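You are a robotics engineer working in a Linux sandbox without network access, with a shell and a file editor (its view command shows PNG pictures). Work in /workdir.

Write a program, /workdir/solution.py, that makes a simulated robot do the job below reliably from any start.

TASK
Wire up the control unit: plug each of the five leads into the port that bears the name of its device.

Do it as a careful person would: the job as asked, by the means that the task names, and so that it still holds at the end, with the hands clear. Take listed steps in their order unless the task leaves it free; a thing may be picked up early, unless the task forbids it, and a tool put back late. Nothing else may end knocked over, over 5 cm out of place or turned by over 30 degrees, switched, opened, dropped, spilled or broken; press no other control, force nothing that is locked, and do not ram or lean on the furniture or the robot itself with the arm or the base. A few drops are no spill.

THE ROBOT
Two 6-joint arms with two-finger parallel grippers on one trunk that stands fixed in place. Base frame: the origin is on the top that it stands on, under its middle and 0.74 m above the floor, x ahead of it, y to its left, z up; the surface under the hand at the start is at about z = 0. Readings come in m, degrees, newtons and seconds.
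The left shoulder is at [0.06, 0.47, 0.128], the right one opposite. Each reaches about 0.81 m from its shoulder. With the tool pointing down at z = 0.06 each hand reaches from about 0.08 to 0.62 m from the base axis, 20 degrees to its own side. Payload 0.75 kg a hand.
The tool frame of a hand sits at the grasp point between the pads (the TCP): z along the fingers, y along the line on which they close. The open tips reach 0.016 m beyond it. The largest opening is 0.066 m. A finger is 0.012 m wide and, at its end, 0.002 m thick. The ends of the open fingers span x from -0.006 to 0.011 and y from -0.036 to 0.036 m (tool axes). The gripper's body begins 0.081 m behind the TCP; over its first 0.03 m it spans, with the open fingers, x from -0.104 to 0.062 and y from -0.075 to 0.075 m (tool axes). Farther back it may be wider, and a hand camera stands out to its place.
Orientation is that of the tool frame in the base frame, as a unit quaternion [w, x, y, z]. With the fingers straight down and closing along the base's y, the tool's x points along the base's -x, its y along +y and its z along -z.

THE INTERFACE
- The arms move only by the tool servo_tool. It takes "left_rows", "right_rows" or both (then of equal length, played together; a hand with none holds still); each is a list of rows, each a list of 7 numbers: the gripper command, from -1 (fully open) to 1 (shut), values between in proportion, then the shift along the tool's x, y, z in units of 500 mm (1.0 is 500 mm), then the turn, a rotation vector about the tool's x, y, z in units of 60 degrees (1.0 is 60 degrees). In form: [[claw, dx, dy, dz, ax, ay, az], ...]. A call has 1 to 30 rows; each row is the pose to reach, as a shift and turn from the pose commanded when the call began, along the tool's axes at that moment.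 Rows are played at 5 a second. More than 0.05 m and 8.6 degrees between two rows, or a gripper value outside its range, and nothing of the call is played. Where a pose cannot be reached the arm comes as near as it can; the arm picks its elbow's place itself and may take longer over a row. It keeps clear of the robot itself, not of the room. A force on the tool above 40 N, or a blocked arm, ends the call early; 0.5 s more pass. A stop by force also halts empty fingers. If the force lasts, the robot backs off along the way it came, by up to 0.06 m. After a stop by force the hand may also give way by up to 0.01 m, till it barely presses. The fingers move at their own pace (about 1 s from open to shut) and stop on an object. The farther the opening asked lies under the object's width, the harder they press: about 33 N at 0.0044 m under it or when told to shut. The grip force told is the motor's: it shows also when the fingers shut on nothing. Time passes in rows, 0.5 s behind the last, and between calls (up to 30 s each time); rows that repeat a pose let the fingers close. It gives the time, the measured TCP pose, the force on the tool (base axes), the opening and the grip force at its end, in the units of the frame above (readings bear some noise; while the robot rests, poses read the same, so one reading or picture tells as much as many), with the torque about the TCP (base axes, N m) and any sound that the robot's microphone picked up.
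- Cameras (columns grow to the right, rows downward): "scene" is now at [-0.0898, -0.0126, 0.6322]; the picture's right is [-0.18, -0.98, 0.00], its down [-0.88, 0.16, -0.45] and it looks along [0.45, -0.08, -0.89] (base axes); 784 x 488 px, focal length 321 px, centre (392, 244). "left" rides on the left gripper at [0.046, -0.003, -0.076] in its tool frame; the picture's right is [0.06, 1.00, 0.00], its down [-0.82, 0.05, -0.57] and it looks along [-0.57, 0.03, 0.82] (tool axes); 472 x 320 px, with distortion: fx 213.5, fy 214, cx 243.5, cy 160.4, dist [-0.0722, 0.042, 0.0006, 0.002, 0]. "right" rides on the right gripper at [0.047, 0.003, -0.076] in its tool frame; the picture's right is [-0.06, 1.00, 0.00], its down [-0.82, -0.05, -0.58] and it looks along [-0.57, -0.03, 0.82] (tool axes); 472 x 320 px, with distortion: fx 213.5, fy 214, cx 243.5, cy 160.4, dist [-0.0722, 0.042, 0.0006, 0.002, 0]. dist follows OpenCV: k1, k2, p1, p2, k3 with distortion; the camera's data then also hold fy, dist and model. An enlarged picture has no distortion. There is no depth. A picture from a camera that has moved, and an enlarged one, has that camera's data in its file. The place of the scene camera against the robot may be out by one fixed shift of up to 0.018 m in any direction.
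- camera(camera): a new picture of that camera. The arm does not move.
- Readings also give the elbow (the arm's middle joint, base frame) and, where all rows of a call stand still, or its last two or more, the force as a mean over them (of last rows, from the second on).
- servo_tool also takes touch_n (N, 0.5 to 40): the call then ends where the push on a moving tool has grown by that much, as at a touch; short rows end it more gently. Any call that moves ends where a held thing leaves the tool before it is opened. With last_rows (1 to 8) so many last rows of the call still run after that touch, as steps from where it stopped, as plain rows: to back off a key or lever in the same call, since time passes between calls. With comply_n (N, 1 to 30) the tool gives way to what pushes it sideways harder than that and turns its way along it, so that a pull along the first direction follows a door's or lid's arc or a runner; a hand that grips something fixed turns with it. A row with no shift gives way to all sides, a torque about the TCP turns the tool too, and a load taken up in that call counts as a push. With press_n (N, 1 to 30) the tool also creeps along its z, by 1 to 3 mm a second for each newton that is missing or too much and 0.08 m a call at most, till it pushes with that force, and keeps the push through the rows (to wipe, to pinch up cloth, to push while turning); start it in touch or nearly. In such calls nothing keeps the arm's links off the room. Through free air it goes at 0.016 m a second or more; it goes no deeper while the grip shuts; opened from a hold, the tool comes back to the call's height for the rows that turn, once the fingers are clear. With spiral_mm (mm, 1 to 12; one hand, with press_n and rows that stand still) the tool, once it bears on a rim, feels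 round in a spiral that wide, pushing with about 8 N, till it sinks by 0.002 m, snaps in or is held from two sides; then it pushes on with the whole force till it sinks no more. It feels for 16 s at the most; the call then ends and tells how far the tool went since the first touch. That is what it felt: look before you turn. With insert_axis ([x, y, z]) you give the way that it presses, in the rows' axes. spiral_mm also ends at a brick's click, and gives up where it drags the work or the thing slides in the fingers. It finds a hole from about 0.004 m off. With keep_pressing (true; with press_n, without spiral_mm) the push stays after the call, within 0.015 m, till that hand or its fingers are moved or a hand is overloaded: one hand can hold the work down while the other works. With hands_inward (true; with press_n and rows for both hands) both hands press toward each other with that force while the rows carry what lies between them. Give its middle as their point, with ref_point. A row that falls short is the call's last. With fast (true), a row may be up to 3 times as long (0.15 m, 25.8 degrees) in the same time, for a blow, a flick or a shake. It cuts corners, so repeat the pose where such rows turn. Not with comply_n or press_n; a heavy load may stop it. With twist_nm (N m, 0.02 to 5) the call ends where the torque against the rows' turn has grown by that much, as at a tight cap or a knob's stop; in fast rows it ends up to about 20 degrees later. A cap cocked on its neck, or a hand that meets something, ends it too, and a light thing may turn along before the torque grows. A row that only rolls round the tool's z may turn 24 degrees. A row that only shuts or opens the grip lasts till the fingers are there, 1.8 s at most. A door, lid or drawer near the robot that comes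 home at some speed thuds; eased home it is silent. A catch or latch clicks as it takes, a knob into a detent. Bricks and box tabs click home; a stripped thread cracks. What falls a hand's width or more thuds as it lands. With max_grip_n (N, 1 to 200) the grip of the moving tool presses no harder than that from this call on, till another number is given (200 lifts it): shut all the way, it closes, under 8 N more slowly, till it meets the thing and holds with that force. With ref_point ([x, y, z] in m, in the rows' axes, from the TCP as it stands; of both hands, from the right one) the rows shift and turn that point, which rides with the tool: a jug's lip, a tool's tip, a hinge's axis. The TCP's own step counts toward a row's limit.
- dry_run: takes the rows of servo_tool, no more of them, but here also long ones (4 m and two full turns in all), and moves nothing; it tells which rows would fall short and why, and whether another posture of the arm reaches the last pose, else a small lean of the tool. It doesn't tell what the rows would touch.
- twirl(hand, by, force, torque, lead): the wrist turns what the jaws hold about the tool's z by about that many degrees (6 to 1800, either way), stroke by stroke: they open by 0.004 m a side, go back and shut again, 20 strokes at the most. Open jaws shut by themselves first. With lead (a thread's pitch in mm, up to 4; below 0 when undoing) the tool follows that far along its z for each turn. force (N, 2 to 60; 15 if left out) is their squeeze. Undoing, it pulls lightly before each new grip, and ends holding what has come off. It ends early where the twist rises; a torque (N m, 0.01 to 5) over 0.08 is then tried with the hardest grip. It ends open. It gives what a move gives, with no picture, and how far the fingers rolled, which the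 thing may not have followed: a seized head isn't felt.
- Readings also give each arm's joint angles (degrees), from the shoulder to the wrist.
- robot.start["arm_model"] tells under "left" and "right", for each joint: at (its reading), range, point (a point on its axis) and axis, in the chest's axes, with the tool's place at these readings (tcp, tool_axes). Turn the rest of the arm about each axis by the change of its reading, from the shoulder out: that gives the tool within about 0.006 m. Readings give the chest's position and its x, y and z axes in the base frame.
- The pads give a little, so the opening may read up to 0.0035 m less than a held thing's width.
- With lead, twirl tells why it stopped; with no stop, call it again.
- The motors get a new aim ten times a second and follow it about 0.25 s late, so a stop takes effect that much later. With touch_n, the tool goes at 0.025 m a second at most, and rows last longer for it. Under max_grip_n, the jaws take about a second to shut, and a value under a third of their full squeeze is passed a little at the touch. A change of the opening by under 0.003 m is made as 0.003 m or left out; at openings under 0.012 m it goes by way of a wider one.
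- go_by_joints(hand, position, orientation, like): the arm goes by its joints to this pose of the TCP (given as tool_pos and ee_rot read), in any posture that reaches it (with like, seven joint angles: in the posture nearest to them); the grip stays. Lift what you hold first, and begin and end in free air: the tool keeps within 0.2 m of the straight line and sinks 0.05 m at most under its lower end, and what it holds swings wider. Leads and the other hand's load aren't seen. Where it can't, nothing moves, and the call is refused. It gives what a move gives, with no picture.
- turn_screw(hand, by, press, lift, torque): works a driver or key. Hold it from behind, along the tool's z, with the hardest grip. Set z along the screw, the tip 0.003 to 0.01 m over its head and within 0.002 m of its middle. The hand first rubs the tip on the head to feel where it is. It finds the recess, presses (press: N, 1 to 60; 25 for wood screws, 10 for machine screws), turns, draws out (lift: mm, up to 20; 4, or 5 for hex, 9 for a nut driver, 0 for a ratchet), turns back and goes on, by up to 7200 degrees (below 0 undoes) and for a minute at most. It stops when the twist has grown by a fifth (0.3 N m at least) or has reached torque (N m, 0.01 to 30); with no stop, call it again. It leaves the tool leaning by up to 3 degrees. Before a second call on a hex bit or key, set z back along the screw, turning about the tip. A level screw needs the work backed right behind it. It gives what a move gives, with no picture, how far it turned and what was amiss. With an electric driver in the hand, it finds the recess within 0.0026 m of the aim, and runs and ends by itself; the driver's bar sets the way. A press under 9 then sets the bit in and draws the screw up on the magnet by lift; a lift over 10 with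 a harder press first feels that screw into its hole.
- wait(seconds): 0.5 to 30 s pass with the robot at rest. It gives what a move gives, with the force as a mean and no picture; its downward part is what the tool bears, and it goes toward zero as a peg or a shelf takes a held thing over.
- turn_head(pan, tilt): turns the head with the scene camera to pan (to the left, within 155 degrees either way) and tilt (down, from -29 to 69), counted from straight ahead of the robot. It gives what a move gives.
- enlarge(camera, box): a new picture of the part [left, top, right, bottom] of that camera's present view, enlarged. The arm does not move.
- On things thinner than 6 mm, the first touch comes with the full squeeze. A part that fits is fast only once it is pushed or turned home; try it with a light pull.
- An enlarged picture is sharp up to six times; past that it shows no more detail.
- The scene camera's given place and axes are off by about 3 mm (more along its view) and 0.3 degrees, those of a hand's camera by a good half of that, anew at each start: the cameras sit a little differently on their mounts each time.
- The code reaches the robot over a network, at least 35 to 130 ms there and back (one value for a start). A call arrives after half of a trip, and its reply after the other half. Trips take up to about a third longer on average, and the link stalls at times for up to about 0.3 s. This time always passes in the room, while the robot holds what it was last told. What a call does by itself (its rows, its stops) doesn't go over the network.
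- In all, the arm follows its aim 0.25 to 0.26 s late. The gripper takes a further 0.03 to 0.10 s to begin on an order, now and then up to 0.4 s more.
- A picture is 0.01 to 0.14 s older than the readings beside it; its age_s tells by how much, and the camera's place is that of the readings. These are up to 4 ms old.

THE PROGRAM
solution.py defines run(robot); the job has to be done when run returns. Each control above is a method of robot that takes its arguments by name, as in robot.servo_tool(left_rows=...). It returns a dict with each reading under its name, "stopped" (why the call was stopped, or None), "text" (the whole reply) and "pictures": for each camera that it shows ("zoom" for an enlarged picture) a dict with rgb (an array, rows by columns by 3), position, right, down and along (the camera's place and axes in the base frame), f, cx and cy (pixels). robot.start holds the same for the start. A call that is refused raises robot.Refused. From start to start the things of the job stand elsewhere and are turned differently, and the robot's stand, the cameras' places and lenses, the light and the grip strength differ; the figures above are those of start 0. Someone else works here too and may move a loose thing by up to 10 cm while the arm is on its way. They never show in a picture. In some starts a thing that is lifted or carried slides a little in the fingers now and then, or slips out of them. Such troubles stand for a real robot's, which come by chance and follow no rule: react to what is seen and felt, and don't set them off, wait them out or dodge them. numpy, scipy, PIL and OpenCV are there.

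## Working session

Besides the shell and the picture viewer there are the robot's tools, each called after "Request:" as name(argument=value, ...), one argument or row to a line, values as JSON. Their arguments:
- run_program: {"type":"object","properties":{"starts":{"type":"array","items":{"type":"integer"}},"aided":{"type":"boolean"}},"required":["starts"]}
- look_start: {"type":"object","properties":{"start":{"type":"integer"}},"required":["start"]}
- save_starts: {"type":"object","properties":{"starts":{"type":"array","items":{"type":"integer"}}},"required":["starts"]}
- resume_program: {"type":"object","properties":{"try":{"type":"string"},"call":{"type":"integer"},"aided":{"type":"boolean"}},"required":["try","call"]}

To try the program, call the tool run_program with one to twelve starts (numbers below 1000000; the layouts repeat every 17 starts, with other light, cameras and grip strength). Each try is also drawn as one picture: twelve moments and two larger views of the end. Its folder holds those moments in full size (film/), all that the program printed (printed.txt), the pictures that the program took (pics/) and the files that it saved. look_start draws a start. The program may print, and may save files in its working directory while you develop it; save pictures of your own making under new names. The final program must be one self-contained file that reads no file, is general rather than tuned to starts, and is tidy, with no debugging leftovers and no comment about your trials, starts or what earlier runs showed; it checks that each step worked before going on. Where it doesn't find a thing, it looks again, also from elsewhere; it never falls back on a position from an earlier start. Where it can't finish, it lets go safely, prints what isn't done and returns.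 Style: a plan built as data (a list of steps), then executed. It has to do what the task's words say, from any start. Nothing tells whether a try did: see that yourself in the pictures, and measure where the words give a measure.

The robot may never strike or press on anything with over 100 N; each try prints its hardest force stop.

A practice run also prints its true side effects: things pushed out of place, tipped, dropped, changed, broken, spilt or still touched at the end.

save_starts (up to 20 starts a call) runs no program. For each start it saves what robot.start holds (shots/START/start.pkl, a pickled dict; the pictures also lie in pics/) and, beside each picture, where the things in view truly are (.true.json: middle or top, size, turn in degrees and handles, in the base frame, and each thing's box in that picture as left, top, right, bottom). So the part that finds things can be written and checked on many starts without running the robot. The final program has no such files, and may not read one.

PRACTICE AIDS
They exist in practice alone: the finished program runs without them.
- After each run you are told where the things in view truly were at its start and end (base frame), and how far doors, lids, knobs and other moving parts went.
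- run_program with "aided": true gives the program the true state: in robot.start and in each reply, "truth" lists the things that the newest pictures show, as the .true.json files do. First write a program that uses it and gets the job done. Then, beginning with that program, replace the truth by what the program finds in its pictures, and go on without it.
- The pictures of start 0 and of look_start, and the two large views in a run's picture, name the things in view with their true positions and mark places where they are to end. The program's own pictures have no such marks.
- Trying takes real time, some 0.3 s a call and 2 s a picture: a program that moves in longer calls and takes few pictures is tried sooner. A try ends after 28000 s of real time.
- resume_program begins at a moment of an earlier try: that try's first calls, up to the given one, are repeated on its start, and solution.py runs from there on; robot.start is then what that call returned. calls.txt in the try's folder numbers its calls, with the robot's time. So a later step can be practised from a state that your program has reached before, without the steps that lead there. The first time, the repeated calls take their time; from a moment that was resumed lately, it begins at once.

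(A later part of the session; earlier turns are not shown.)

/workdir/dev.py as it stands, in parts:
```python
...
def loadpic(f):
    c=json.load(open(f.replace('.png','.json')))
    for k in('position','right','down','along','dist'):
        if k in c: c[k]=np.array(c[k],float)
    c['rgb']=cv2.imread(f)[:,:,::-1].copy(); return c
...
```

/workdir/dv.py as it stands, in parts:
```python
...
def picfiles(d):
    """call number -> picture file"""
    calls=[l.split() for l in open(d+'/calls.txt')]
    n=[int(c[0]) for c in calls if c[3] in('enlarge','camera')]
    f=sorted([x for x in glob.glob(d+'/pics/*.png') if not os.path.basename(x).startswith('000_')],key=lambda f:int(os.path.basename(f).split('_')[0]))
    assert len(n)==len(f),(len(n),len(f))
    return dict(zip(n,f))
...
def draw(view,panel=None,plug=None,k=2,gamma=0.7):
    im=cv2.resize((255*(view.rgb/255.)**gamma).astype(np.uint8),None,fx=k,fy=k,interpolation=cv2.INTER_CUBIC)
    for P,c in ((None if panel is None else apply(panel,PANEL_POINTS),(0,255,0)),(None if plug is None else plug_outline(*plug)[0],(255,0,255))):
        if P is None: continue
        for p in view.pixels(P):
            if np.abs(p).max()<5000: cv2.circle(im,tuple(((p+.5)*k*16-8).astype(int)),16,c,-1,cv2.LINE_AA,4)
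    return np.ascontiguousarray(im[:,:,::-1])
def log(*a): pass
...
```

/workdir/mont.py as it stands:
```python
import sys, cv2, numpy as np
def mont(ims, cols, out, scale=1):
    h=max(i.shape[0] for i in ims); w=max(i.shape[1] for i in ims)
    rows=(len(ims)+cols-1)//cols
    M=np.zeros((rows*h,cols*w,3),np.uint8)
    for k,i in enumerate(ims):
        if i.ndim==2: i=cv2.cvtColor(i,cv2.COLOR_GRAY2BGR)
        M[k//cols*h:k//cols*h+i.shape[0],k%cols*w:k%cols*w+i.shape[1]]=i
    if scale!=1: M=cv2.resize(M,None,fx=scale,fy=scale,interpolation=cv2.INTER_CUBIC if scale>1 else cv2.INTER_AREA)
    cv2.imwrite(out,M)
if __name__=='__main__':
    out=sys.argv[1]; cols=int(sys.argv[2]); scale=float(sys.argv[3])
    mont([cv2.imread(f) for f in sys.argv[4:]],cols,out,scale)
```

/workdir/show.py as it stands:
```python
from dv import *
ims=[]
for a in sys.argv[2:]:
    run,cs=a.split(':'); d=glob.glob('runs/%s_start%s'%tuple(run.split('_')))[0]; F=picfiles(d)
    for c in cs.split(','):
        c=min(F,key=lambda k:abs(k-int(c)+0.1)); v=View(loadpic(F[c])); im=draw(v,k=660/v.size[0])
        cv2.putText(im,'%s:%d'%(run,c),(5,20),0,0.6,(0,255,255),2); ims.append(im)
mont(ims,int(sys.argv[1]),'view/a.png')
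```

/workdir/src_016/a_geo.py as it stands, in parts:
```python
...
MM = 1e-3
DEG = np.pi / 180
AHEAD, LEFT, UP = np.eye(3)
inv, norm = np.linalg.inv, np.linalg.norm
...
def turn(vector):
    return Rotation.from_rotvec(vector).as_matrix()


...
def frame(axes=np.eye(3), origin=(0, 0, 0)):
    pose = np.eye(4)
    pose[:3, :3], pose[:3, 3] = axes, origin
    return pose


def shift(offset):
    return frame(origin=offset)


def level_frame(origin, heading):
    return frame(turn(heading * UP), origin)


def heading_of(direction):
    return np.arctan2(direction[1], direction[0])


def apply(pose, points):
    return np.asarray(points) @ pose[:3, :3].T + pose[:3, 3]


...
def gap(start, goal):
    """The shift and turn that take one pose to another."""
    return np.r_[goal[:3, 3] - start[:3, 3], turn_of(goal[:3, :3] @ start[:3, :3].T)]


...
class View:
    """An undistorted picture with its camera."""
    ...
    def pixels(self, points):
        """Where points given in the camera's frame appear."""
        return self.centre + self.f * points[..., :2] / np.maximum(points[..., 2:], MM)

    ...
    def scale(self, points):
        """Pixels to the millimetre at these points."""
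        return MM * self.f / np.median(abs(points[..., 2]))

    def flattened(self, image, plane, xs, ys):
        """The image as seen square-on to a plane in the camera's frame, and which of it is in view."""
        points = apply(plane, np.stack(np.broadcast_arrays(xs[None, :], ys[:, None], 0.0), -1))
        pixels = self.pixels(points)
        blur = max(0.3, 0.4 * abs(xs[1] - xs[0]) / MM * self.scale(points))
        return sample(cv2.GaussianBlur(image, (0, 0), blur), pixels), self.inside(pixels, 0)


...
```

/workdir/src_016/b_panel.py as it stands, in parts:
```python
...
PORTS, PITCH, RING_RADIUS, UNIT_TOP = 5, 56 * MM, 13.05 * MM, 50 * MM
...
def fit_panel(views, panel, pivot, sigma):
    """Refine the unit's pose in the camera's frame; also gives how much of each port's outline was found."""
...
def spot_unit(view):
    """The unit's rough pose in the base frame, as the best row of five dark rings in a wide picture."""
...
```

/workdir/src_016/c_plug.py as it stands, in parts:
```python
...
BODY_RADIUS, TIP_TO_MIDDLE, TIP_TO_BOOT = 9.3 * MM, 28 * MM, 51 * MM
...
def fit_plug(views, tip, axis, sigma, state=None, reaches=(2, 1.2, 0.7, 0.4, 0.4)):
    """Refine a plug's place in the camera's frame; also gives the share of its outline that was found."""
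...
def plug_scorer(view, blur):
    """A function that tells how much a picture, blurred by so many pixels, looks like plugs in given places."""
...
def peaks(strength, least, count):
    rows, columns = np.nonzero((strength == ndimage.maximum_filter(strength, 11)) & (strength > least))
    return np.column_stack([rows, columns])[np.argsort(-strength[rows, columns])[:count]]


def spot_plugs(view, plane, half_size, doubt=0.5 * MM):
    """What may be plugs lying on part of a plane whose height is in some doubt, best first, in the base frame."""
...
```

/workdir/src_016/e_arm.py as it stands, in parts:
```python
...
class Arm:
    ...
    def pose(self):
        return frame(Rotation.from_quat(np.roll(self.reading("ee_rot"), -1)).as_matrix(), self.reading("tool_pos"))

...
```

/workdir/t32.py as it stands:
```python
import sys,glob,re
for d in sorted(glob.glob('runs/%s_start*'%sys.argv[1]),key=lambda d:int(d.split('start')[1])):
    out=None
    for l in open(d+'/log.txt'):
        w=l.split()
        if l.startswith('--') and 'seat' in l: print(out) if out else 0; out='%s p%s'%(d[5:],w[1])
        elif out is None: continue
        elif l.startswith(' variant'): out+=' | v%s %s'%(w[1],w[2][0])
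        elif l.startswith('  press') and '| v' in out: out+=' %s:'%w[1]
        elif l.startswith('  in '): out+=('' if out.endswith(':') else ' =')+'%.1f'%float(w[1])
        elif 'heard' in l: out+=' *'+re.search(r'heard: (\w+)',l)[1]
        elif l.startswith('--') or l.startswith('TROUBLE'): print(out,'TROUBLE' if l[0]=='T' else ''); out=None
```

```bash
cd /workdir && for s in 3 37; do echo == $s; grep -nE "^(match|plug|near|TROUBLE|-- 4 find)" runs/017_start$s/log.txt | cut -c1-260 | tail -22; done; echo == 40; python3 t32.py 017 | grep 40; grep -nE "^--|TROUBLE|names|offset|^arm" runs/017_start40/log.txt | sed -n 1,80p | cut -c1-140
```

```text
== 3
203:near (([-2.9 2.9 0.1] [0.36 -0.09 -0.55] 0.84))
262:-- 4 find 263 300.90
263:plug [481.3 3.5 59.3] 14.37 [-0.00 -0.00 0.01] 0.62 moved 144.49
265:TROUBLE neither arm can reach its plug
273:-- 4 find 281 342.60
274:plug [481.3 3.5 59.2] 14.65 [0.01 0.02 -0.01] 0.67 moved 0.10
276:TROUBLE neither arm can reach its plug
284:-- 4 find 283 342.60
285:plug [481.4 3.5 59.1] 14.63 [-0.00 0.01 -0.00] 0.68 moved 0.16
287:TROUBLE neither arm can reach its plug
295:-- 4 find 285 342.60
296:plug [481.4 3.5 59.1] 14.66 [-0.00 0.02 -0.01] 0.66 moved 0.09
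298:TROUBLE neither arm can reach its plug
306:-- 4 find 287 342.60
307:plug [481.6 3.5 59.0] 14.67 [0.00 0.02 -0.02] 0.69 moved 0.15
309:TROUBLE neither arm can reach its plug
317:-- 4 find 289 342.60
318:plug [481.6 3.5 59.0] 14.64 [0.00 0.01 -0.01] 0.68 moved 0.01
320:TROUBLE neither arm can reach its plug
328:-- 4 find 291 342.60
329:plug [481.5 3.5 58.9] 14.67 [0.00 0.01 -0.01] 0.67 moved 0.12
331:TROUBLE neither arm can reach its plug
== 37
248:-- 4 find 251 259.80
249:plug [378.4 90.4 9.3] -177.25 [-0.09 0.04 0.23] 0.53 moved 3.69
251:near ()
252:TROUBLE its plug is not where it was seen
260:-- 4 find 261 273.20
261:plug [478.7 4.3 9.0] -7.51 [-0.06 0.06 0.12] 0.63 moved 132.23
263:TROUBLE neither arm can reach its plug
271:-- 4 find 284 320.70
272:plug [484.7 -0.5 9.1] -11.99 [-0.04 0.03 0.13] 0.61 moved 7.67
274:TROUBLE neither arm can reach its plug
282:-- 4 find 307 367.40
283:plug [484.3 -0.3 9.3] -11.43 [-0.04 0.06 0.12] 0.60 moved 0.47
285:TROUBLE neither arm can reach its plug
293:-- 4 find 330 413.90
294:plug [484.7 -0.7 9.2] -11.59 [-0.02 0.02 0.14] 0.59 moved 0.50
296:TROUBLE neither arm can reach its plug
304:-- 4 find 353 459.70
305:plug [481.5 3.8 9.3] -5.84 [-0.10 -0.04 0.01] 0.57 moved 5.51
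307:TROUBLE neither arm can reach its plug
315:-- 4 find 376 505.70
316:plug [479.7 1.3 9.5] -1.76 [-0.08 -0.02 0.04] 0.56 moved 3.07
318:TROUBLE neither arm can reach its plug
== 40
017_start40 p1 | v0 l *snap 9:11.4 12:11.6 =11.8 
017_start40 p3 | v0 l 9:8.6 *snap 12:11.8 =12.0 
017_start40 p0 | v0 l 9:7.8 12:8.2 15:8.6 18:8.8 20:8.6 23:9.2 26:9.4 =8.4 =8.4 =8.2 =7.8 | v1 l 9:8.0 12:8.4 15:8.6 18:8.8 20:9.0 23:9.2 26:9.2 =8.4 =8.4 =8.4 =8.0 | v2 l 9:7.6 12: TROUBLE
017_start40 p0 | v0 r 9:8.2 12:8.4 15:8.2 18:8.6 20:8.8 23:9.0 26:9.0 =8.4 =8.4 =8.4 =8.0 | v1 r 9:8.4 12:8.8 15:8.8 18:8.8 20:9.2 23:9.0 26:9.2 =8.4 =8.4 =8.6 =7.6 5: | v2 r 9:7.4 12:8.6 15:8.6 18:8.8 20:8.8 23:9.2 26:9.2 TROUBLE
017_start40 p0 | v0 r 9:8.2 12:8.4 15:8.6 18:8.8 20:8.8 23:9.0 26:9.4 =8.4 =8.4 =8.4 =7.4 | v1 r 9:8.2 12:8.4 15:8.6 18:9.0 20:8.8 23:9.2 26:9.2 =8.6 =8.6 =8.4 =7.8 | v2 r 9:7.2 12:8.0 15:7.8 18:8.2 20:8.4 23:9.0 26:9.4 =8.2 =8.2 TROUBLE
017_start40 p2 | v0 l 9:7.2 12:8.8 *snap 15:12.0 =12.0 
017_start40 p4 | v0 l 9:7.0 12:8.4 *snap 15:12.0 =11.8 
017_start40 p0 | v0 r 9:8.0 12:8.6 15:8.6 18:8.8 20:9.0 23:9.0 26:9.0 =8.2 =8.2 =8.4 =7.8 | v1 r 9:8.2 12:8.2 15:8.8 18:8.8 20:8.6 23:9.2 26:9.0 =8.0 =8.0 =8.2 =7.8 5: | v2 r 9:7.4 12:8.0 15:8.0 18:8.6 20:9.0 23:9.6 26:9.8 =8.4 =8.4 =8.4 =8.2 | v3 r 9:8.0 12:8.4 15:9.0 18:9.0 20:9.0 23:9.2 26:9.4 TROUBLE
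017_start40 p0 | v0 r 9:8.0 12:8.4 15:8.6 18:8.8 20:9.0 23:9.0 26:9.2 =8.2 =8.4 =8.4 =7.8 | v1 r 9:8.2 12:8.4 15:8.6 18:8.8 20:9.0 23:9.4 26:9.0 =8.4 =8.4 =8.4 =7.6 5: | v2 r 9:7.0 12:7.2 15:7.4 18:7.6 20:8.4 23:8.4 26:8.6 =8.0 =8.0 =8.6 =8.0 | v3 r 9:8.4 12:8.4 15:8.6 18:8.8 20:8.8 23:9.0 26:9.0 TROUBLE
017_start40 p0 | v0 r 9:8.0 12:8.4 15:8.8 18:8.8 20:9.0 23:9.0 26:9.2 =8.2 =8.2 =8.2 =8.0 | v1 r 9:8.4 12:8.6 15:8.6 18:8.8 20:9.2 23:9.2 26:9.4 =8.4 =8.4 =8.2 =7.6 | v2 r 9:6.6 12:7.4 15:7.6 18:8.0 20:8.4 23:8.6 26:8.8 =7.4 =7.4 =8.0 =7.6 | v3 r 9:8.0 12:8.2 15:8.6 18:9.0 20:8.8 23:9.0 26:9.4 TROUBLE
017_start40 p0 | v0 r 9:7.8 12:8.4 15:8.6 18:8.6 20:9.0 23:9.2 26:9.2 TROUBLE
1:--  clear_view 0 0.00
2:--  find_unit 4 6.70
4:--  read_labels 7 7.90
7:  names (0.00 0.81 0.03) 32.18
9:--  match_leads 15 23.10
11:-- 1 find 18 23.10
13:-- 1 lay_out 19 23.10
14:arm left 0.01 0.00 [0.00 0.00 0.00]
15:-- 1 pick 19 23.10
31:-- 1 carry 36 44.50
35:  names (0.03 0.75 0.04) 2.69
36: offset [3.6 -10.5 0.0] [4.0 -13.1 0.2] [0.0 1.5 0.5] 4.35
37:-- 1 enter 43 53.00
47:-- 1 seat 59 64.90
58:-- 1 withdraw 66 74.40
59:-- 1 inspect 69 81.80
65:-- 3 find 70 81.80
67:-- 3 lay_out 71 81.80
68:arm left 1.45 0.00 [4.0 -13.1 0.2]
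69:-- 3 pick 71 81.80
85:-- 3 carry 88 102.20
89:  names (0.04 0.49 0.05) 1.44
90: offset [4.0 -13.1 0.2] [5.2 -13.3 1.0] [-0.01 1.03 0.32] 4.23
91:-- 3 enter 95 111.20
103:-- 3 seat 115 125.90
114:-- 3 withdraw 122 134.80
115:-- 3 inspect 125 141.50
121:-- 0 find 126 141.50
123:-- 0 lay_out 127 141.50
124:arm left 1.00 -10.00 [5.2 -13.3 1.0]
125:-- 0 pick 127 141.50
143:-- 0 carry 146 162.30
147:  names (0 0.16 0.00) 3.12
148: offset [5.2 -13.3 1.0] [3.0 -12.9 -1.2] [0.4 1.6 0.4] 2.49
149:-- 0 enter 153 170.50
159:-- 0 seat 169 182.80
235:  names (0 0 0) 2.59
236:TROUBLE the ports cannot be made out
237:-- 0 let_go 239 264.90
238:-- 0 inspect 244 275.30
244:-- 0 return_to_port 245 275.30
245:arm right 0.00 0.00 [0.00 0.00 0.00]
246:  names (0 0.10 0.00) 15.19
247: offset [0.00 0.00 0.00] [2.1 -9.0 12.0] [-2.8 4.3 -4.8] 2.67
248:  names (0 0.08 0) 3.64
249:-- 0 regrip 251 284.40
256:-- 0 seat 257 287.70
304:  names (0 0.03 0) 0.42
308:  names (0 0.03 0) 0.13
315:  names (0 0.01 0) 0.39
322:  names (0 0.07 0) 3.76
341:  names (0 0.04 0) 0.09
345:  names (0 0.03 0) 0.21
349:  names (0 0.03 0) 0.14
353:  names (0 0.03 0) 0.32
357:  names (0 0.02 0) 0.14
360:  names (0 0 0) 5.36
361:TROUBLE the ports cannot be made out
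362:-- 0 let_go 342 398.70
363:-- 0 inspect 347 407.50
369:-- 0 return_to_port 348 407.50
370:arm right 0.00 0.00 [2.1 -9.0 12.0]
371:  names (0 0.17 0.00) 1.92
372: offset [2.1 -9.0 12.0] [2.3 -10.8 11.2] [-2.8 4.1 -4.9] 2.63
373:-- 0 regrip 354 416.20
380:-- 0 seat 360 419.70
431:  names (0 0.02 0) 0.20
434:  names (0 0.02 0) 0.59
437:  names (0 0.02 0) 0.02
440:  names (0 0.02 0) 0.49
445:  names (0 0.04 0) 0.79
465:  names (0 0.04 0) 0.35
469:  names (0 0.04 0) 0.38
473:  names (0 0.04 0) 0.22
477:  names (0 0.03 0) 0.33
481:  names (0 0.02 0) 0.35
484:  names (0 0.02 0) 0.20
487:  names (0 0.02 0) 0.01
490:  names (0 0 0) 3.32
491:TROUBLE the ports cannot be made out
```

```bash
cd /workdir && python3 show.py 3 017_40:126,149,153,159,163,169,183,245,974
```

```text
(no output)
```

View /workdir/view/a.png

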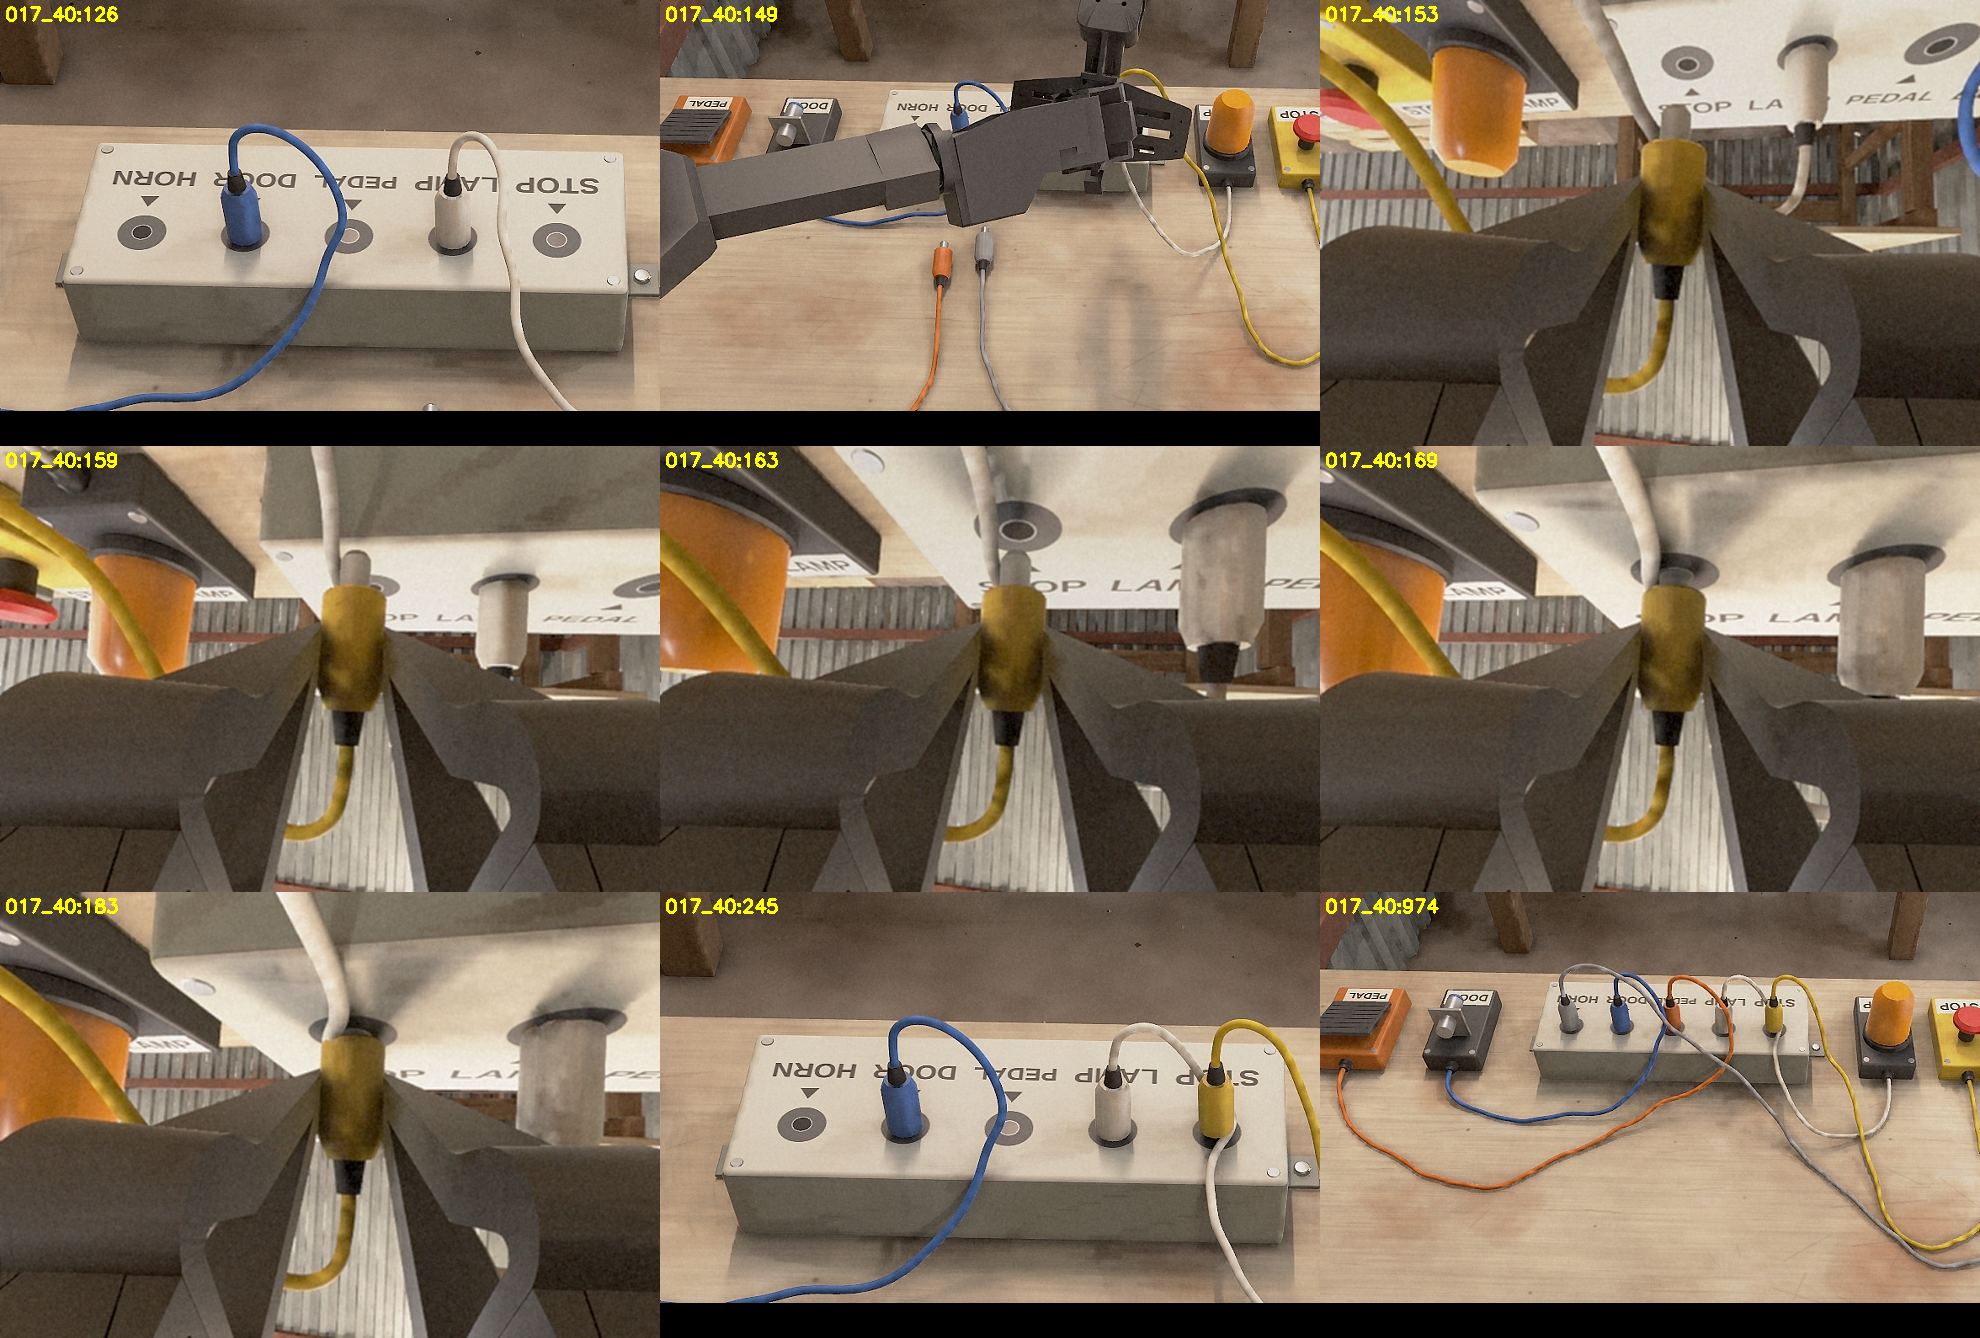

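```bash
cd /workdir && sed -n '143,160p;205,237p' runs/017_start40/log.txt | grep -v "boot\|press" | cut -c1-150; grep -o "rings [0-9.]*" runs/017_start40/log.txt | sort | uniq -c | head -12 | tr '\n' ' '; python3 show.py 3 017_3:264,266 017_37:252,254 017_40:239,342
```

```text
-- 0 carry 146 162.30
snapshot 149
  held [1.5 -41.5 95.5] [3.0 2.8] 0.84
 slid [0.6 1.7 0.6]
  names (0 0.16 0.00) 3.12
 offset [5.2 -13.3 1.0] [3.0 -12.9 -1.2] [0.4 1.6 0.4] 2.49
-- 0 enter 153 170.50
  held [1.6 -41.5 95.5] [3.0 3.1] 0.85
  tip [-58.1 -0.2 17.1] dir [0.38 -0.31] cam [1.6 -41.5 95.5] 0.99 rings 1.75 F [-0.40 0.10 1.40]
  tip [-47.3 0.9 9.1] dir [0.02 -0.14] cam [1.6 -41.5 95.5] 0.94 rings 1.56 F [-3.1 6.4 -0.2]
  tip [-21.7 -0.1 8.3] dir [-0.47 -0.33] cam [1.6 -41.5 95.5] 0.92 rings 1.35 F [-4.3 6.4 1.3]
  tip [-0.1 0.1 7.8] dir [-0.16 -0.19] cam [1.6 -41.5 95.5] 0.99 rings 1.37 F [-4.6 7.3 -0.1]
  tip [0.6 0.2 3.0] dir [-0.17 0.30] cam [1.6 -41.5 95.5] 0.99 rings 1.35 F [-2.8 4.7 -0.1]
  tip [0.19 0.60 -1.25] dir [0.09 -0.26] cam [1.4 -41.4 95.5] 0.99 rings 1.30 F [0.9 -1.8 2.5]
  tip [-0.2 0.0 -5.9] dir [-0.17 0.11] cam [1.4 -41.5 95.5] 0.90 rings 1.26 F [-0.1 3.0 4.2]
-- 0 seat 169 182.80
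 variant 0 left
  in 9.00 dir [-0.11 -0.20] cam [1.1 -39.9 95.6] rings 1.23 F [-2.2 4.3 21.4]
  in 9.20 dir [-0.09 -0.16] cam [1.1 -39.9 95.6] rings 1.21 F [-1.7 5.2 24.3]
  in 9.20 dir [-0.08 -0.45] cam [0.9 -39.5 95.5] rings 1.23 F [-2.2 4.4 26.0]
  in 8.40 dir [0.19 -0.26] cam [1.3 -39.3 95.4] rings 1.23 F [1.0 -3.3 0.1]
  in 8.40 dir [0.18 -0.27] cam [1.3 -39.3 95.4] rings 1.23 F [1.0 -3.3 0.1]
  in 8.40 dir [-0.06 -0.14] cam [2.0 -39.5 95.3] rings 1.25 F [-3.8 7.2 1.4]
  in 8.00 dir [-0.04 0.10] cam [1.5 -39.7 95.7] rings 1.23 F [-3.9 7.0 0.0]
  held [1.2 -39.7 96.2] [2.4 4.2] 0.76
  tip [-1.43 -0.30 1.15] dir [0.41 0.44] cam [1.2 -39.7 96.2] 0.98 rings 1.35 F [1.5 -1.8 -4.4]
  held [1.2 -39.7 96.2] [2.4 4.1] 0.86
  tip [-58.3 -1.9 19.0] dir [0.39 -0.03] cam [1.2 -39.7 96.2] 0.97 rings 1.93 F [4.7 -7.1 -1.1]
  tip [-47.8 1.2 8.1] dir [-0.04 0.05] cam [1.2 -39.7 96.2] 0.90 rings 1.54 F [-3.4 5.6 0.6]
  tip [-20.2 1.1 9.7] dir [-0.19 0.05] cam [1.2 -39.7 96.2] 0.90 rings 1.37 F [-3.5 5.9 -0.4]
  tip [-1.5 2.0 7.6] dir [-0.36 -0.17] cam [1.2 -39.7 96.2] 0.98 rings 1.37 F [-4.9 7.5 -0.8]
  tip [1.2 0.1 6.1] dir [0.10 -0.06] cam [1.2 -39.7 96.2] 0.94 rings 1.40 F [-5.3 7.1 1.0]
  tip [-0.16 0.24 -0.69] dir [0.01 0.45] cam [1.3 -39.8 96.2] 0.97 rings 1.35 F [0.40 -0.60 1.30]
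  tip [0.1 -0.0 -2.7] dir [0.30 0.12] cam [1.2 -39.7 96.2] 0.88 rings 1.28 F [1.1 -3.1 4.1]
 variant 2 left
  in 7.60 dir [-0.23 0.16] cam [1.1 -39.5 96.4] rings 1.21 F [-0.9 2.4 8.3]
  names (0 0 0) 2.59
TROUBLE the ports cannot be made out
-- 0 let_go 239 264.90
      1 rings 1.02       2 rings 1.04       1 rings 1.05       7 rings 1.07      17 rings 1.09      22 rings 1.11      25 rings 1.12      14 rings 1.14      14 rings 1.16      13 rings 1.18      11 rings 1.19       9 rings 1.21 
```

View /workdir/view/a.png

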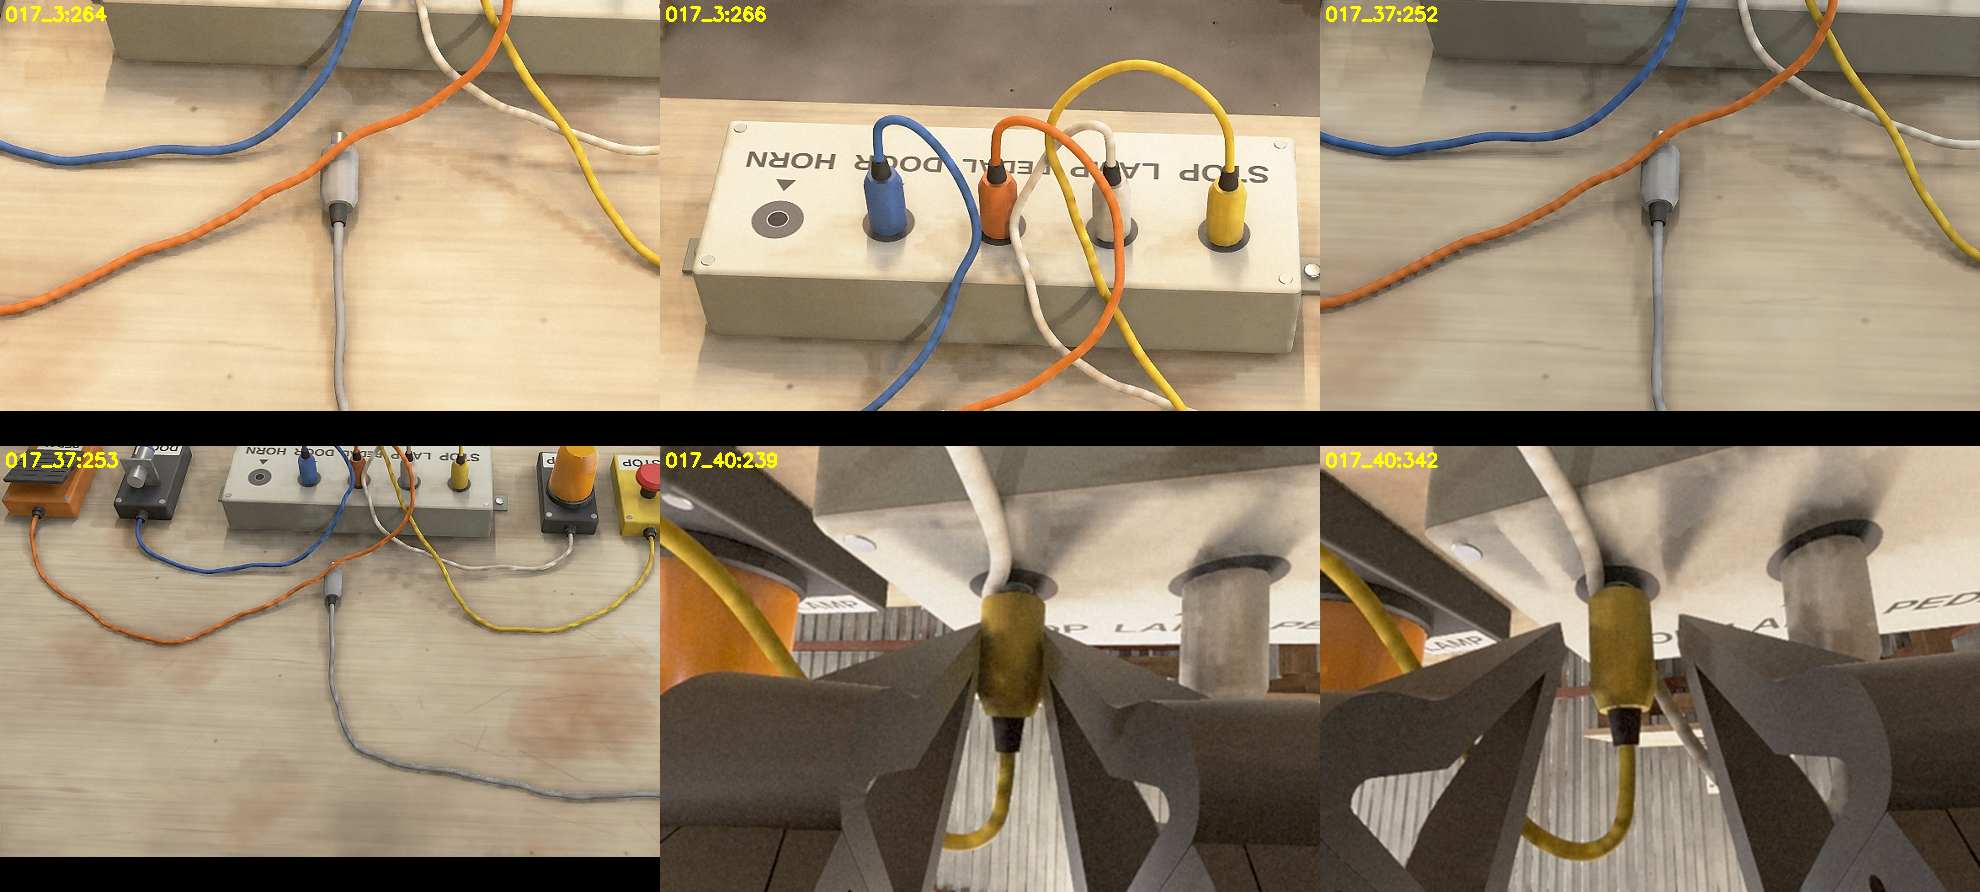

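```bash
cd /workdir && cat > t41.py <<'E'
from dv import *
ims=[]
for d,c in (('runs/017_start3',264),('runs/017_start37',252),('runs/017_start37',253),('runs/017_start37',255)):
    F=picfiles(d); v=View(loadpic(F[c])); plane=shift([0.36,0.08,0.0])
    if c==255: S=spot_plugs(v,plane,(0.08,0.08),6*MM)
    else: S=spot_plugs(v,plane,(0.12,0.15))
    print(d,c,v.size,v.scale(apply(inv(v.pose),[0.36,.08,0])))
    for s in S[:4]: print('   ',s.pose[:3,3]*1000,heading_of(s.pose[:3,0])/DEG,s.quality,s.tint)
    if S:
        P=inv(v.pose)@S[0].pose; pl=(apply(P,TIP_TO_MIDDLE*AHEAD),P[:3,0])
    else: pl=None
    im=draw(v,plug=pl,k=3,gamma=1); m=(v.pixels(apply(inv(v.pose),[0.368,.085,0.01]) if not S else P[:3,3])*3).astype(int); r=int(45*3*v.scale(apply(inv(v.pose),[0.36,.08,0])))
    ims.append(cv2.resize(im[max(0,m[1]-r):m[1]+r,max(0,m[0]-r):m[0]+r],(480,480)))
mont(ims,4,'view/a.png')
E
python3 t41.py; grep -n "^unit" runs/017_start{3,37}/log.txt
```

```text
runs/017_start3 264 [784 488] 2.32585645859242
    [419.13 -17.95   9.47] -127.00972494390663 0.45525840275873586 [-0.49 -0.41 -0.21]
    [412.23 -43.4    9.13] -152.03492319105396 0.3999625553668701 [-0.2  -0.22 -0.35]
    [452.6   13.32   9.45] 151.8789814443323 0.3874298510136416 [-0.05 -0.03 -0.03]
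    [371.04  67.54   9.35] -12.730145289803517 0.3848153181351221 [-0.15 -0.07  0.12]
runs/017_start37 252 [784 488] 2.381667579533852
    [388.24  92.42   9.37] -8.71791086962783 0.5031399468980693 [-0.02  0.11  0.28]
    [444.48  -0.17   9.47] 52.402831603249666 0.4646410984309744 [-0.47 -0.3  -0.22]
    [435.44 -26.     9.41] -150.26498366698533 0.4434558591618996 [-0.25 -0.25 -0.33]
    [475.22  -4.97   9.34] 22.957168722122628 0.42910076380493906 [-0.03 -0.02 -0.05]
runs/017_start37 253 [784 488] 1.097143804795253
    [387.16  92.03   9.22] -177.76152803775986 0.5847285873553023 [-0.09  0.03  0.22]
    [443.77  -1.4    9.28] -125.88106812399802 0.5366549678098769 [-0.48 -0.39 -0.34]
    [435.2  -25.73   9.36] -149.23485061839673 0.5193729194870653 [-0.24 -0.28 -0.34]
    [409.63 225.32   9.31] 91.80926871074692 0.47985925460288936 [-0.44 -0.39 -0.09]
runs/017_start37 255 [472 319] 2.411202029455695
    [369.38  83.59  14.81] -7.76656819884028 0.5280325418213457 [-0.03  0.04  0.19]
    [402.2   29.97  14.38] -84.41196630349873 0.3748477298988798 [-0.13 -0.13 -0.13]
    [425.29 124.78  12.02] 135.6045025970666 0.36307244055760723 [0.23 0.21 0.23]
    [412.98 110.35  12.25] 143.36423212068235 0.32915094168979797 [0.32 0.33 0.51]
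runs/017_start3/log.txt:3:unit [479.8 47.9 50.0] -2.49 [1.00 1.00 1.00 1.00 1.00]
runs/017_start37/log.txt:3:unit [496.4 65.1 50.0] -2.60 [1.00 1.00 1.00 1.00 1.00]
```

View /workdir/view/a.png

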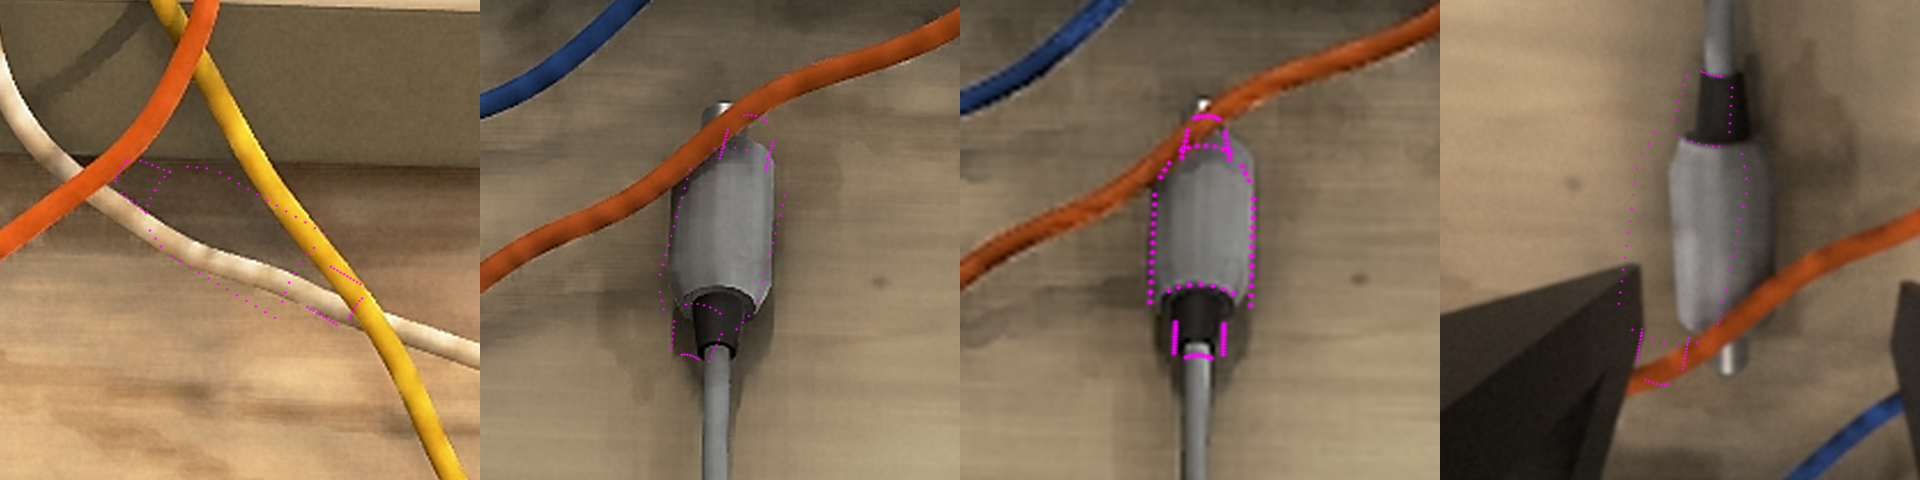

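```bash
cd /workdir && cat >> dv.py <<'E'
def head_of(d):
    F=picfiles(d); L=open(d+'/log.txt').read().split('\n')
    c0=[int(l.split()[2]) for l in L if l.startswith('--') and 'find_unit' in l][0]
    v=View(loadpic(F[c0+2])); head=v.pose; rough=spot_unit(v); v=View(loadpic(F[c0+3]))
    g=inv(head)@rough; panel,sh=fit_panel([v],g,g[:3,3],np.repeat([10*MM,DEG],3))
    head=shift((UNIT_TOP-(head@panel)[2,3])*UP)@head
    return head,panel,F,L
def hview(F,c,head):
    v=View(loadpic(F[c])); v.pose=head; return v
E
cat > t42.py <<'E'
from dv import *
for d,cs in (('runs/017_start3',(264,265)),('runs/017_start37',(252,253))):
    head,panel,F,L=head_of(d)
    c0=[int(l.split()[2]) for l in L if l.startswith('--') and 'match_leads' in l][0]
    U=level_frame((head@panel)[:3,3],heading_of((head@panel)[:3,0]))
    S=spot_plugs(hview(F,c0+3,head),U@shift([-0.15,0,-UNIT_TOP]),(0.13,0.23))
    g=min(S[:5],key=lambda s:abs(s.pose[1,3]-0.082)); print(g.pose[:3,3],g.quality,g.tint)
    for c in (c0+3,)+cs:
        v=hview(F,c,head); P=inv(head)@g.pose; t,a=apply(P,TIP_TO_MIDDLE*AHEAD),P[:3,0]
        t2,a2,sh=fit_plug([v],t,a,np.array([3*MM,3*MM,.5*MM,.1,.02]))
        print(c,[float(plug_scorer(v,b*v.scale(t))(t,a)[0]) for b in (1.2,.6)],[float(plug_scorer(v,b*v.scale(t))(t2,a2)[0]) for b in (1.2,.6)],sh,(t2-t)*1000)
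        plane=inv(v.pose)@g.pose; xs,ys=(np.arange(-h,h,MM) for h in (0.12,0.15))
        rgb,shown=v.flattened(v.rgb,plane,xs,ys)
        grey = cv2.GaussianBlur(np.log(rgb.mean(2) + 12), (0, 0), 2)
        boots = cv2.morphologyEx(grey, cv2.MORPH_CLOSE, np.ones((23, 23))) - grey
        print('  boots',[(round(xs[c]*1000),round(ys[r]*1000),round(float(boots[r,c]),2)) for r,c in peaks(boots*shown,.25,8)])
E
python3 t42.py
```

```text
[0.37 0.07 0.01] 0.7898585492482166 [-0.12  0.04  0.23]
18 [0.6656543152216954, 0.6605401054636575] [0.6646639788581657, 0.667993153599847] 0.9222222222222223 [0.01 0.44 0.52]
  boots [(-29, -147, 1.26), (-56, -98, 1.18), (-9, 42, 1.18), (-20, 3, 1.1), (-30, 86, 0.97), (-120, 98, 0.66), (-113, 96, 0.65), (-102, 92, 0.61)]
264 [0.45643837971942447, 0.4700252070057356] [0.45174158629607053, 0.4749285062702395] 0.8777777777777778 [0.08 0.5  0.51]
  boots [(-19, 2, 1.06), (16, 126, 0.97), (18, 109, 0.91), (21, 86, 0.79), (18, 65, 0.79), (-40, 88, 0.72), (-43, 96, 0.7), (119, -8, 0.63)]
265 [0.4537114240426993, 0.44203184691097586] [0.45006214185531257, 0.4351334483583749] 0.8111111111111111 [0.02 0.72 0.43]
  boots [(-19, 2, 1.11), (16, 136, 0.94), (16, 129, 0.94), (21, 94, 0.85), (-40, 89, 0.82), (18, 111, 0.8), (20, 57, 0.73), (62, -92, 0.64)]
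[0.38 0.09 0.01] 0.7418943907216766 [-0.11  0.07  0.26]
18 [0.6398554941543951, 0.6643440640663852] [0.6382011179252317, 0.6631761324981595] 0.8222222222222222 [0.01 0.1  0.04]
  boots [(-55, -98, 1.23), (-29, -147, 1.16), (-8, 42, 1.15), (-21, 3, 1.09), (-26, 85, 0.93), (-115, 95, 0.6), (-92, 90, 0.55), (-101, 91, 0.53)]
252 [0.43757464607556035, 0.4760375125559231] [0.4364293167076993, 0.4695709024003853] 0.9222222222222223 [-0.19  0.55  0.26]
  boots [(-23, 3, 1.12), (21, 122, 1.04), (20, 133, 0.99), (22, 144, 0.97), (-37, 89, 0.77), (62, -85, 0.74), (-34, 79, 0.74), (-54, -150, 0.71)]
253 [0.4258595982851389, 0.43052695565976135] [0.4250009573081099, 0.4232372514531057] 0.8 [-0.54  0.37  0.04]
  boots [(-19, 2, 1.09), (24, 106, 0.97), (21, 134, 0.89), (60, -89, 0.87), (62, -79, 0.85), (-30, 72, 0.77), (-38, 93, 0.75), (23, 149, 0.74)]
```

```bash
cd /workdir && cat > mkset.py <<'E'
# collects head and hand views of lying plugs with a trusted pose, in the camera's frame
from dv import *
import re
cases=[]
for d in sorted(sum((glob.glob('runs/%s_*'%r) for r in sys.argv[1:]),[])):
    head,panel,F,L=head_of(d)
    for i,l in enumerate(L):
        w=l.split()
        if l.startswith('--') and len(w)==5 and w[2]=='find' and L[i+1].startswith('plug'):
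            n=[float(x) for x in re.findall(r'-?\d+\.\d+',L[i+1])]
            if n[7]>0.68 and n[8]<5:
                pose=level_frame(np.array(n[:3])*MM,n[3]*DEG); cases.append(dict(kind='head',f=F[int(w[3])+1],cam=head,pose=pose,port=int(w[1])))
                j=next((k for k in range(i,i+8) if 'pick' in L[k]),None)
                if j and L[j+1].startswith('near (('):
                    c=min(k for k in F if k>int(L[j].split()[3])); v=View(loadpic(F[c]))
                    S=[s for s in spot_plugs(v,shift(pose[:3,3]*[1,1,0]),(0.08,0.08),6*MM) if s.quality>.66 and norm((s.pose-pose)[:3,3])<45*MM]
                    if S:
                        s=min(S,key=lambda s:norm(s.tint-n[4:7])); cases.append(dict(kind='hand',f=F[c],cam=v.pose,pose=s.pose,port=int(w[1])))
for c in cases: c['pic']=loadpic(c['f'])
pickle.dump(cases,open('lying_%s.pkl'%sys.argv[1],'wb')); print(len(cases))
E
python3 mkset.py 017; cat > t43.py <<'E'
from dv import *
from multiprocessing import Pool
cv2.setNumThreads(1)
cases=sum((pickle.load(open(f,'rb')) for f in sorted(glob.glob('lying_*.pkl'))),[])
def one(k):
    c=cases[k%len(cases)]; rng=np.random.default_rng(k); pic=dict(c['pic']); v=View(pic); v.pose=c['cam']
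    P=inv(v.pose)@c['pose']
    if k>=len(cases):
        a=rng.uniform(35,145)*DEG; at=np.array([rng.uniform(-22,22),0,11])*MM
        pts=at+np.outer(np.linspace(-.12,.12,25),[np.cos(a),np.sin(a),0]); pts[:,2]-=np.minimum(abs(np.linspace(-.12,.12,25))*.3,.018)
        im=np.ascontiguousarray(pic['rgb']).copy(); lum=np.median(im)/170
        col=np.array([(215,95,35),(45,85,150),(215,175,30),(215,205,190),(140,140,145)][rng.integers(5)])*lum; s=v.scale(P[:3,3])
        for wd,g in ((5,.7),(3.2,1.)): cv2.polylines(im,[(v.pixels(apply(P,pts))*16).astype(np.int32)],False,tuple(float(x) for x in np.clip(col*g,0,255)),max(1,int(wd*s)),cv2.LINE_AA,4)
        pic['rgb']=im; v=View(pic); v.pose=c['cam']
    t=time.time(); off=rng.normal(size=3)*[8,8,2.5 if c['kind']=='hand' else 0]*MM
    plane=shift(off-BODY_RADIUS*UP)@c['pose']@frame(turn(rng.normal()*.1*UP))
    S=spot_plugs(v,plane,(0.08,0.08),6*MM) if c['kind']=='hand' else spot_plugs(v,plane,(0.12,0.15))
    t=time.time()-t
    hit=[s for s in S if norm((s.pose-c['pose'])[:2,3])<4*MM and norm(gap(s.pose,c['pose'])[3:])<6*DEG]
    # sightings that are not plugs: wrong heading for this fixture, or near the plug but off
    false=[s.quality for s in S if norm(gap(s.pose,c['pose'])[3:])>30*DEG]
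    return c['kind']=='hand',k>=len(cases),c['port'],hit[0].quality if hit else 0,max(false,default=0),t
with Pool(2) as p: R=np.array(p.map(one,range(len(cases)*int(sys.argv[1]))),float)
for h in (0,1):
    for o in (0,1):
        r=R[(R[:,0]==h)&(R[:,1]==o)]; print('hand' if h else 'head','crossed' if o else 'free',len(r),'missed',int((r[:,3]<.55).sum()),r[r[:,3]<.55][:,2],'q',np.percentile(r[r[:,3]>0][:,3],[0,5,50]),'false',np.percentile(r[:,4],[50,95,100]),'t %.2f'%r[:,5].mean())
E
export OMP_NUM_THREADS=1; time python3 t43.py 6
```

```text
27
head free 14 missed 0 [] q [0.69 0.73 0.81] false [0.43 0.53 0.62] t 1.13
head crossed 70 missed 24 [1. 2. 1. 4. 1. 2. 1. 2. 0. 4. 1. 0. 1. 4. 1. 2. 1. 4. 1. 0. 3. 0. 0. 4.] q [0.5  0.6  0.73] false [0.45 0.6  0.67] t 1.14
hand free 13 missed 0 [] q [0.8  0.8  0.84] false [0.39 0.45 0.49] t 0.60
hand crossed 65 missed 4 [1. 3. 4. 2.] q [0.62 0.66 0.74] false [0.46 0.57 0.64] t 0.68
real	1m18.036s
user	2m24.604s
sys	0m4.363s
```

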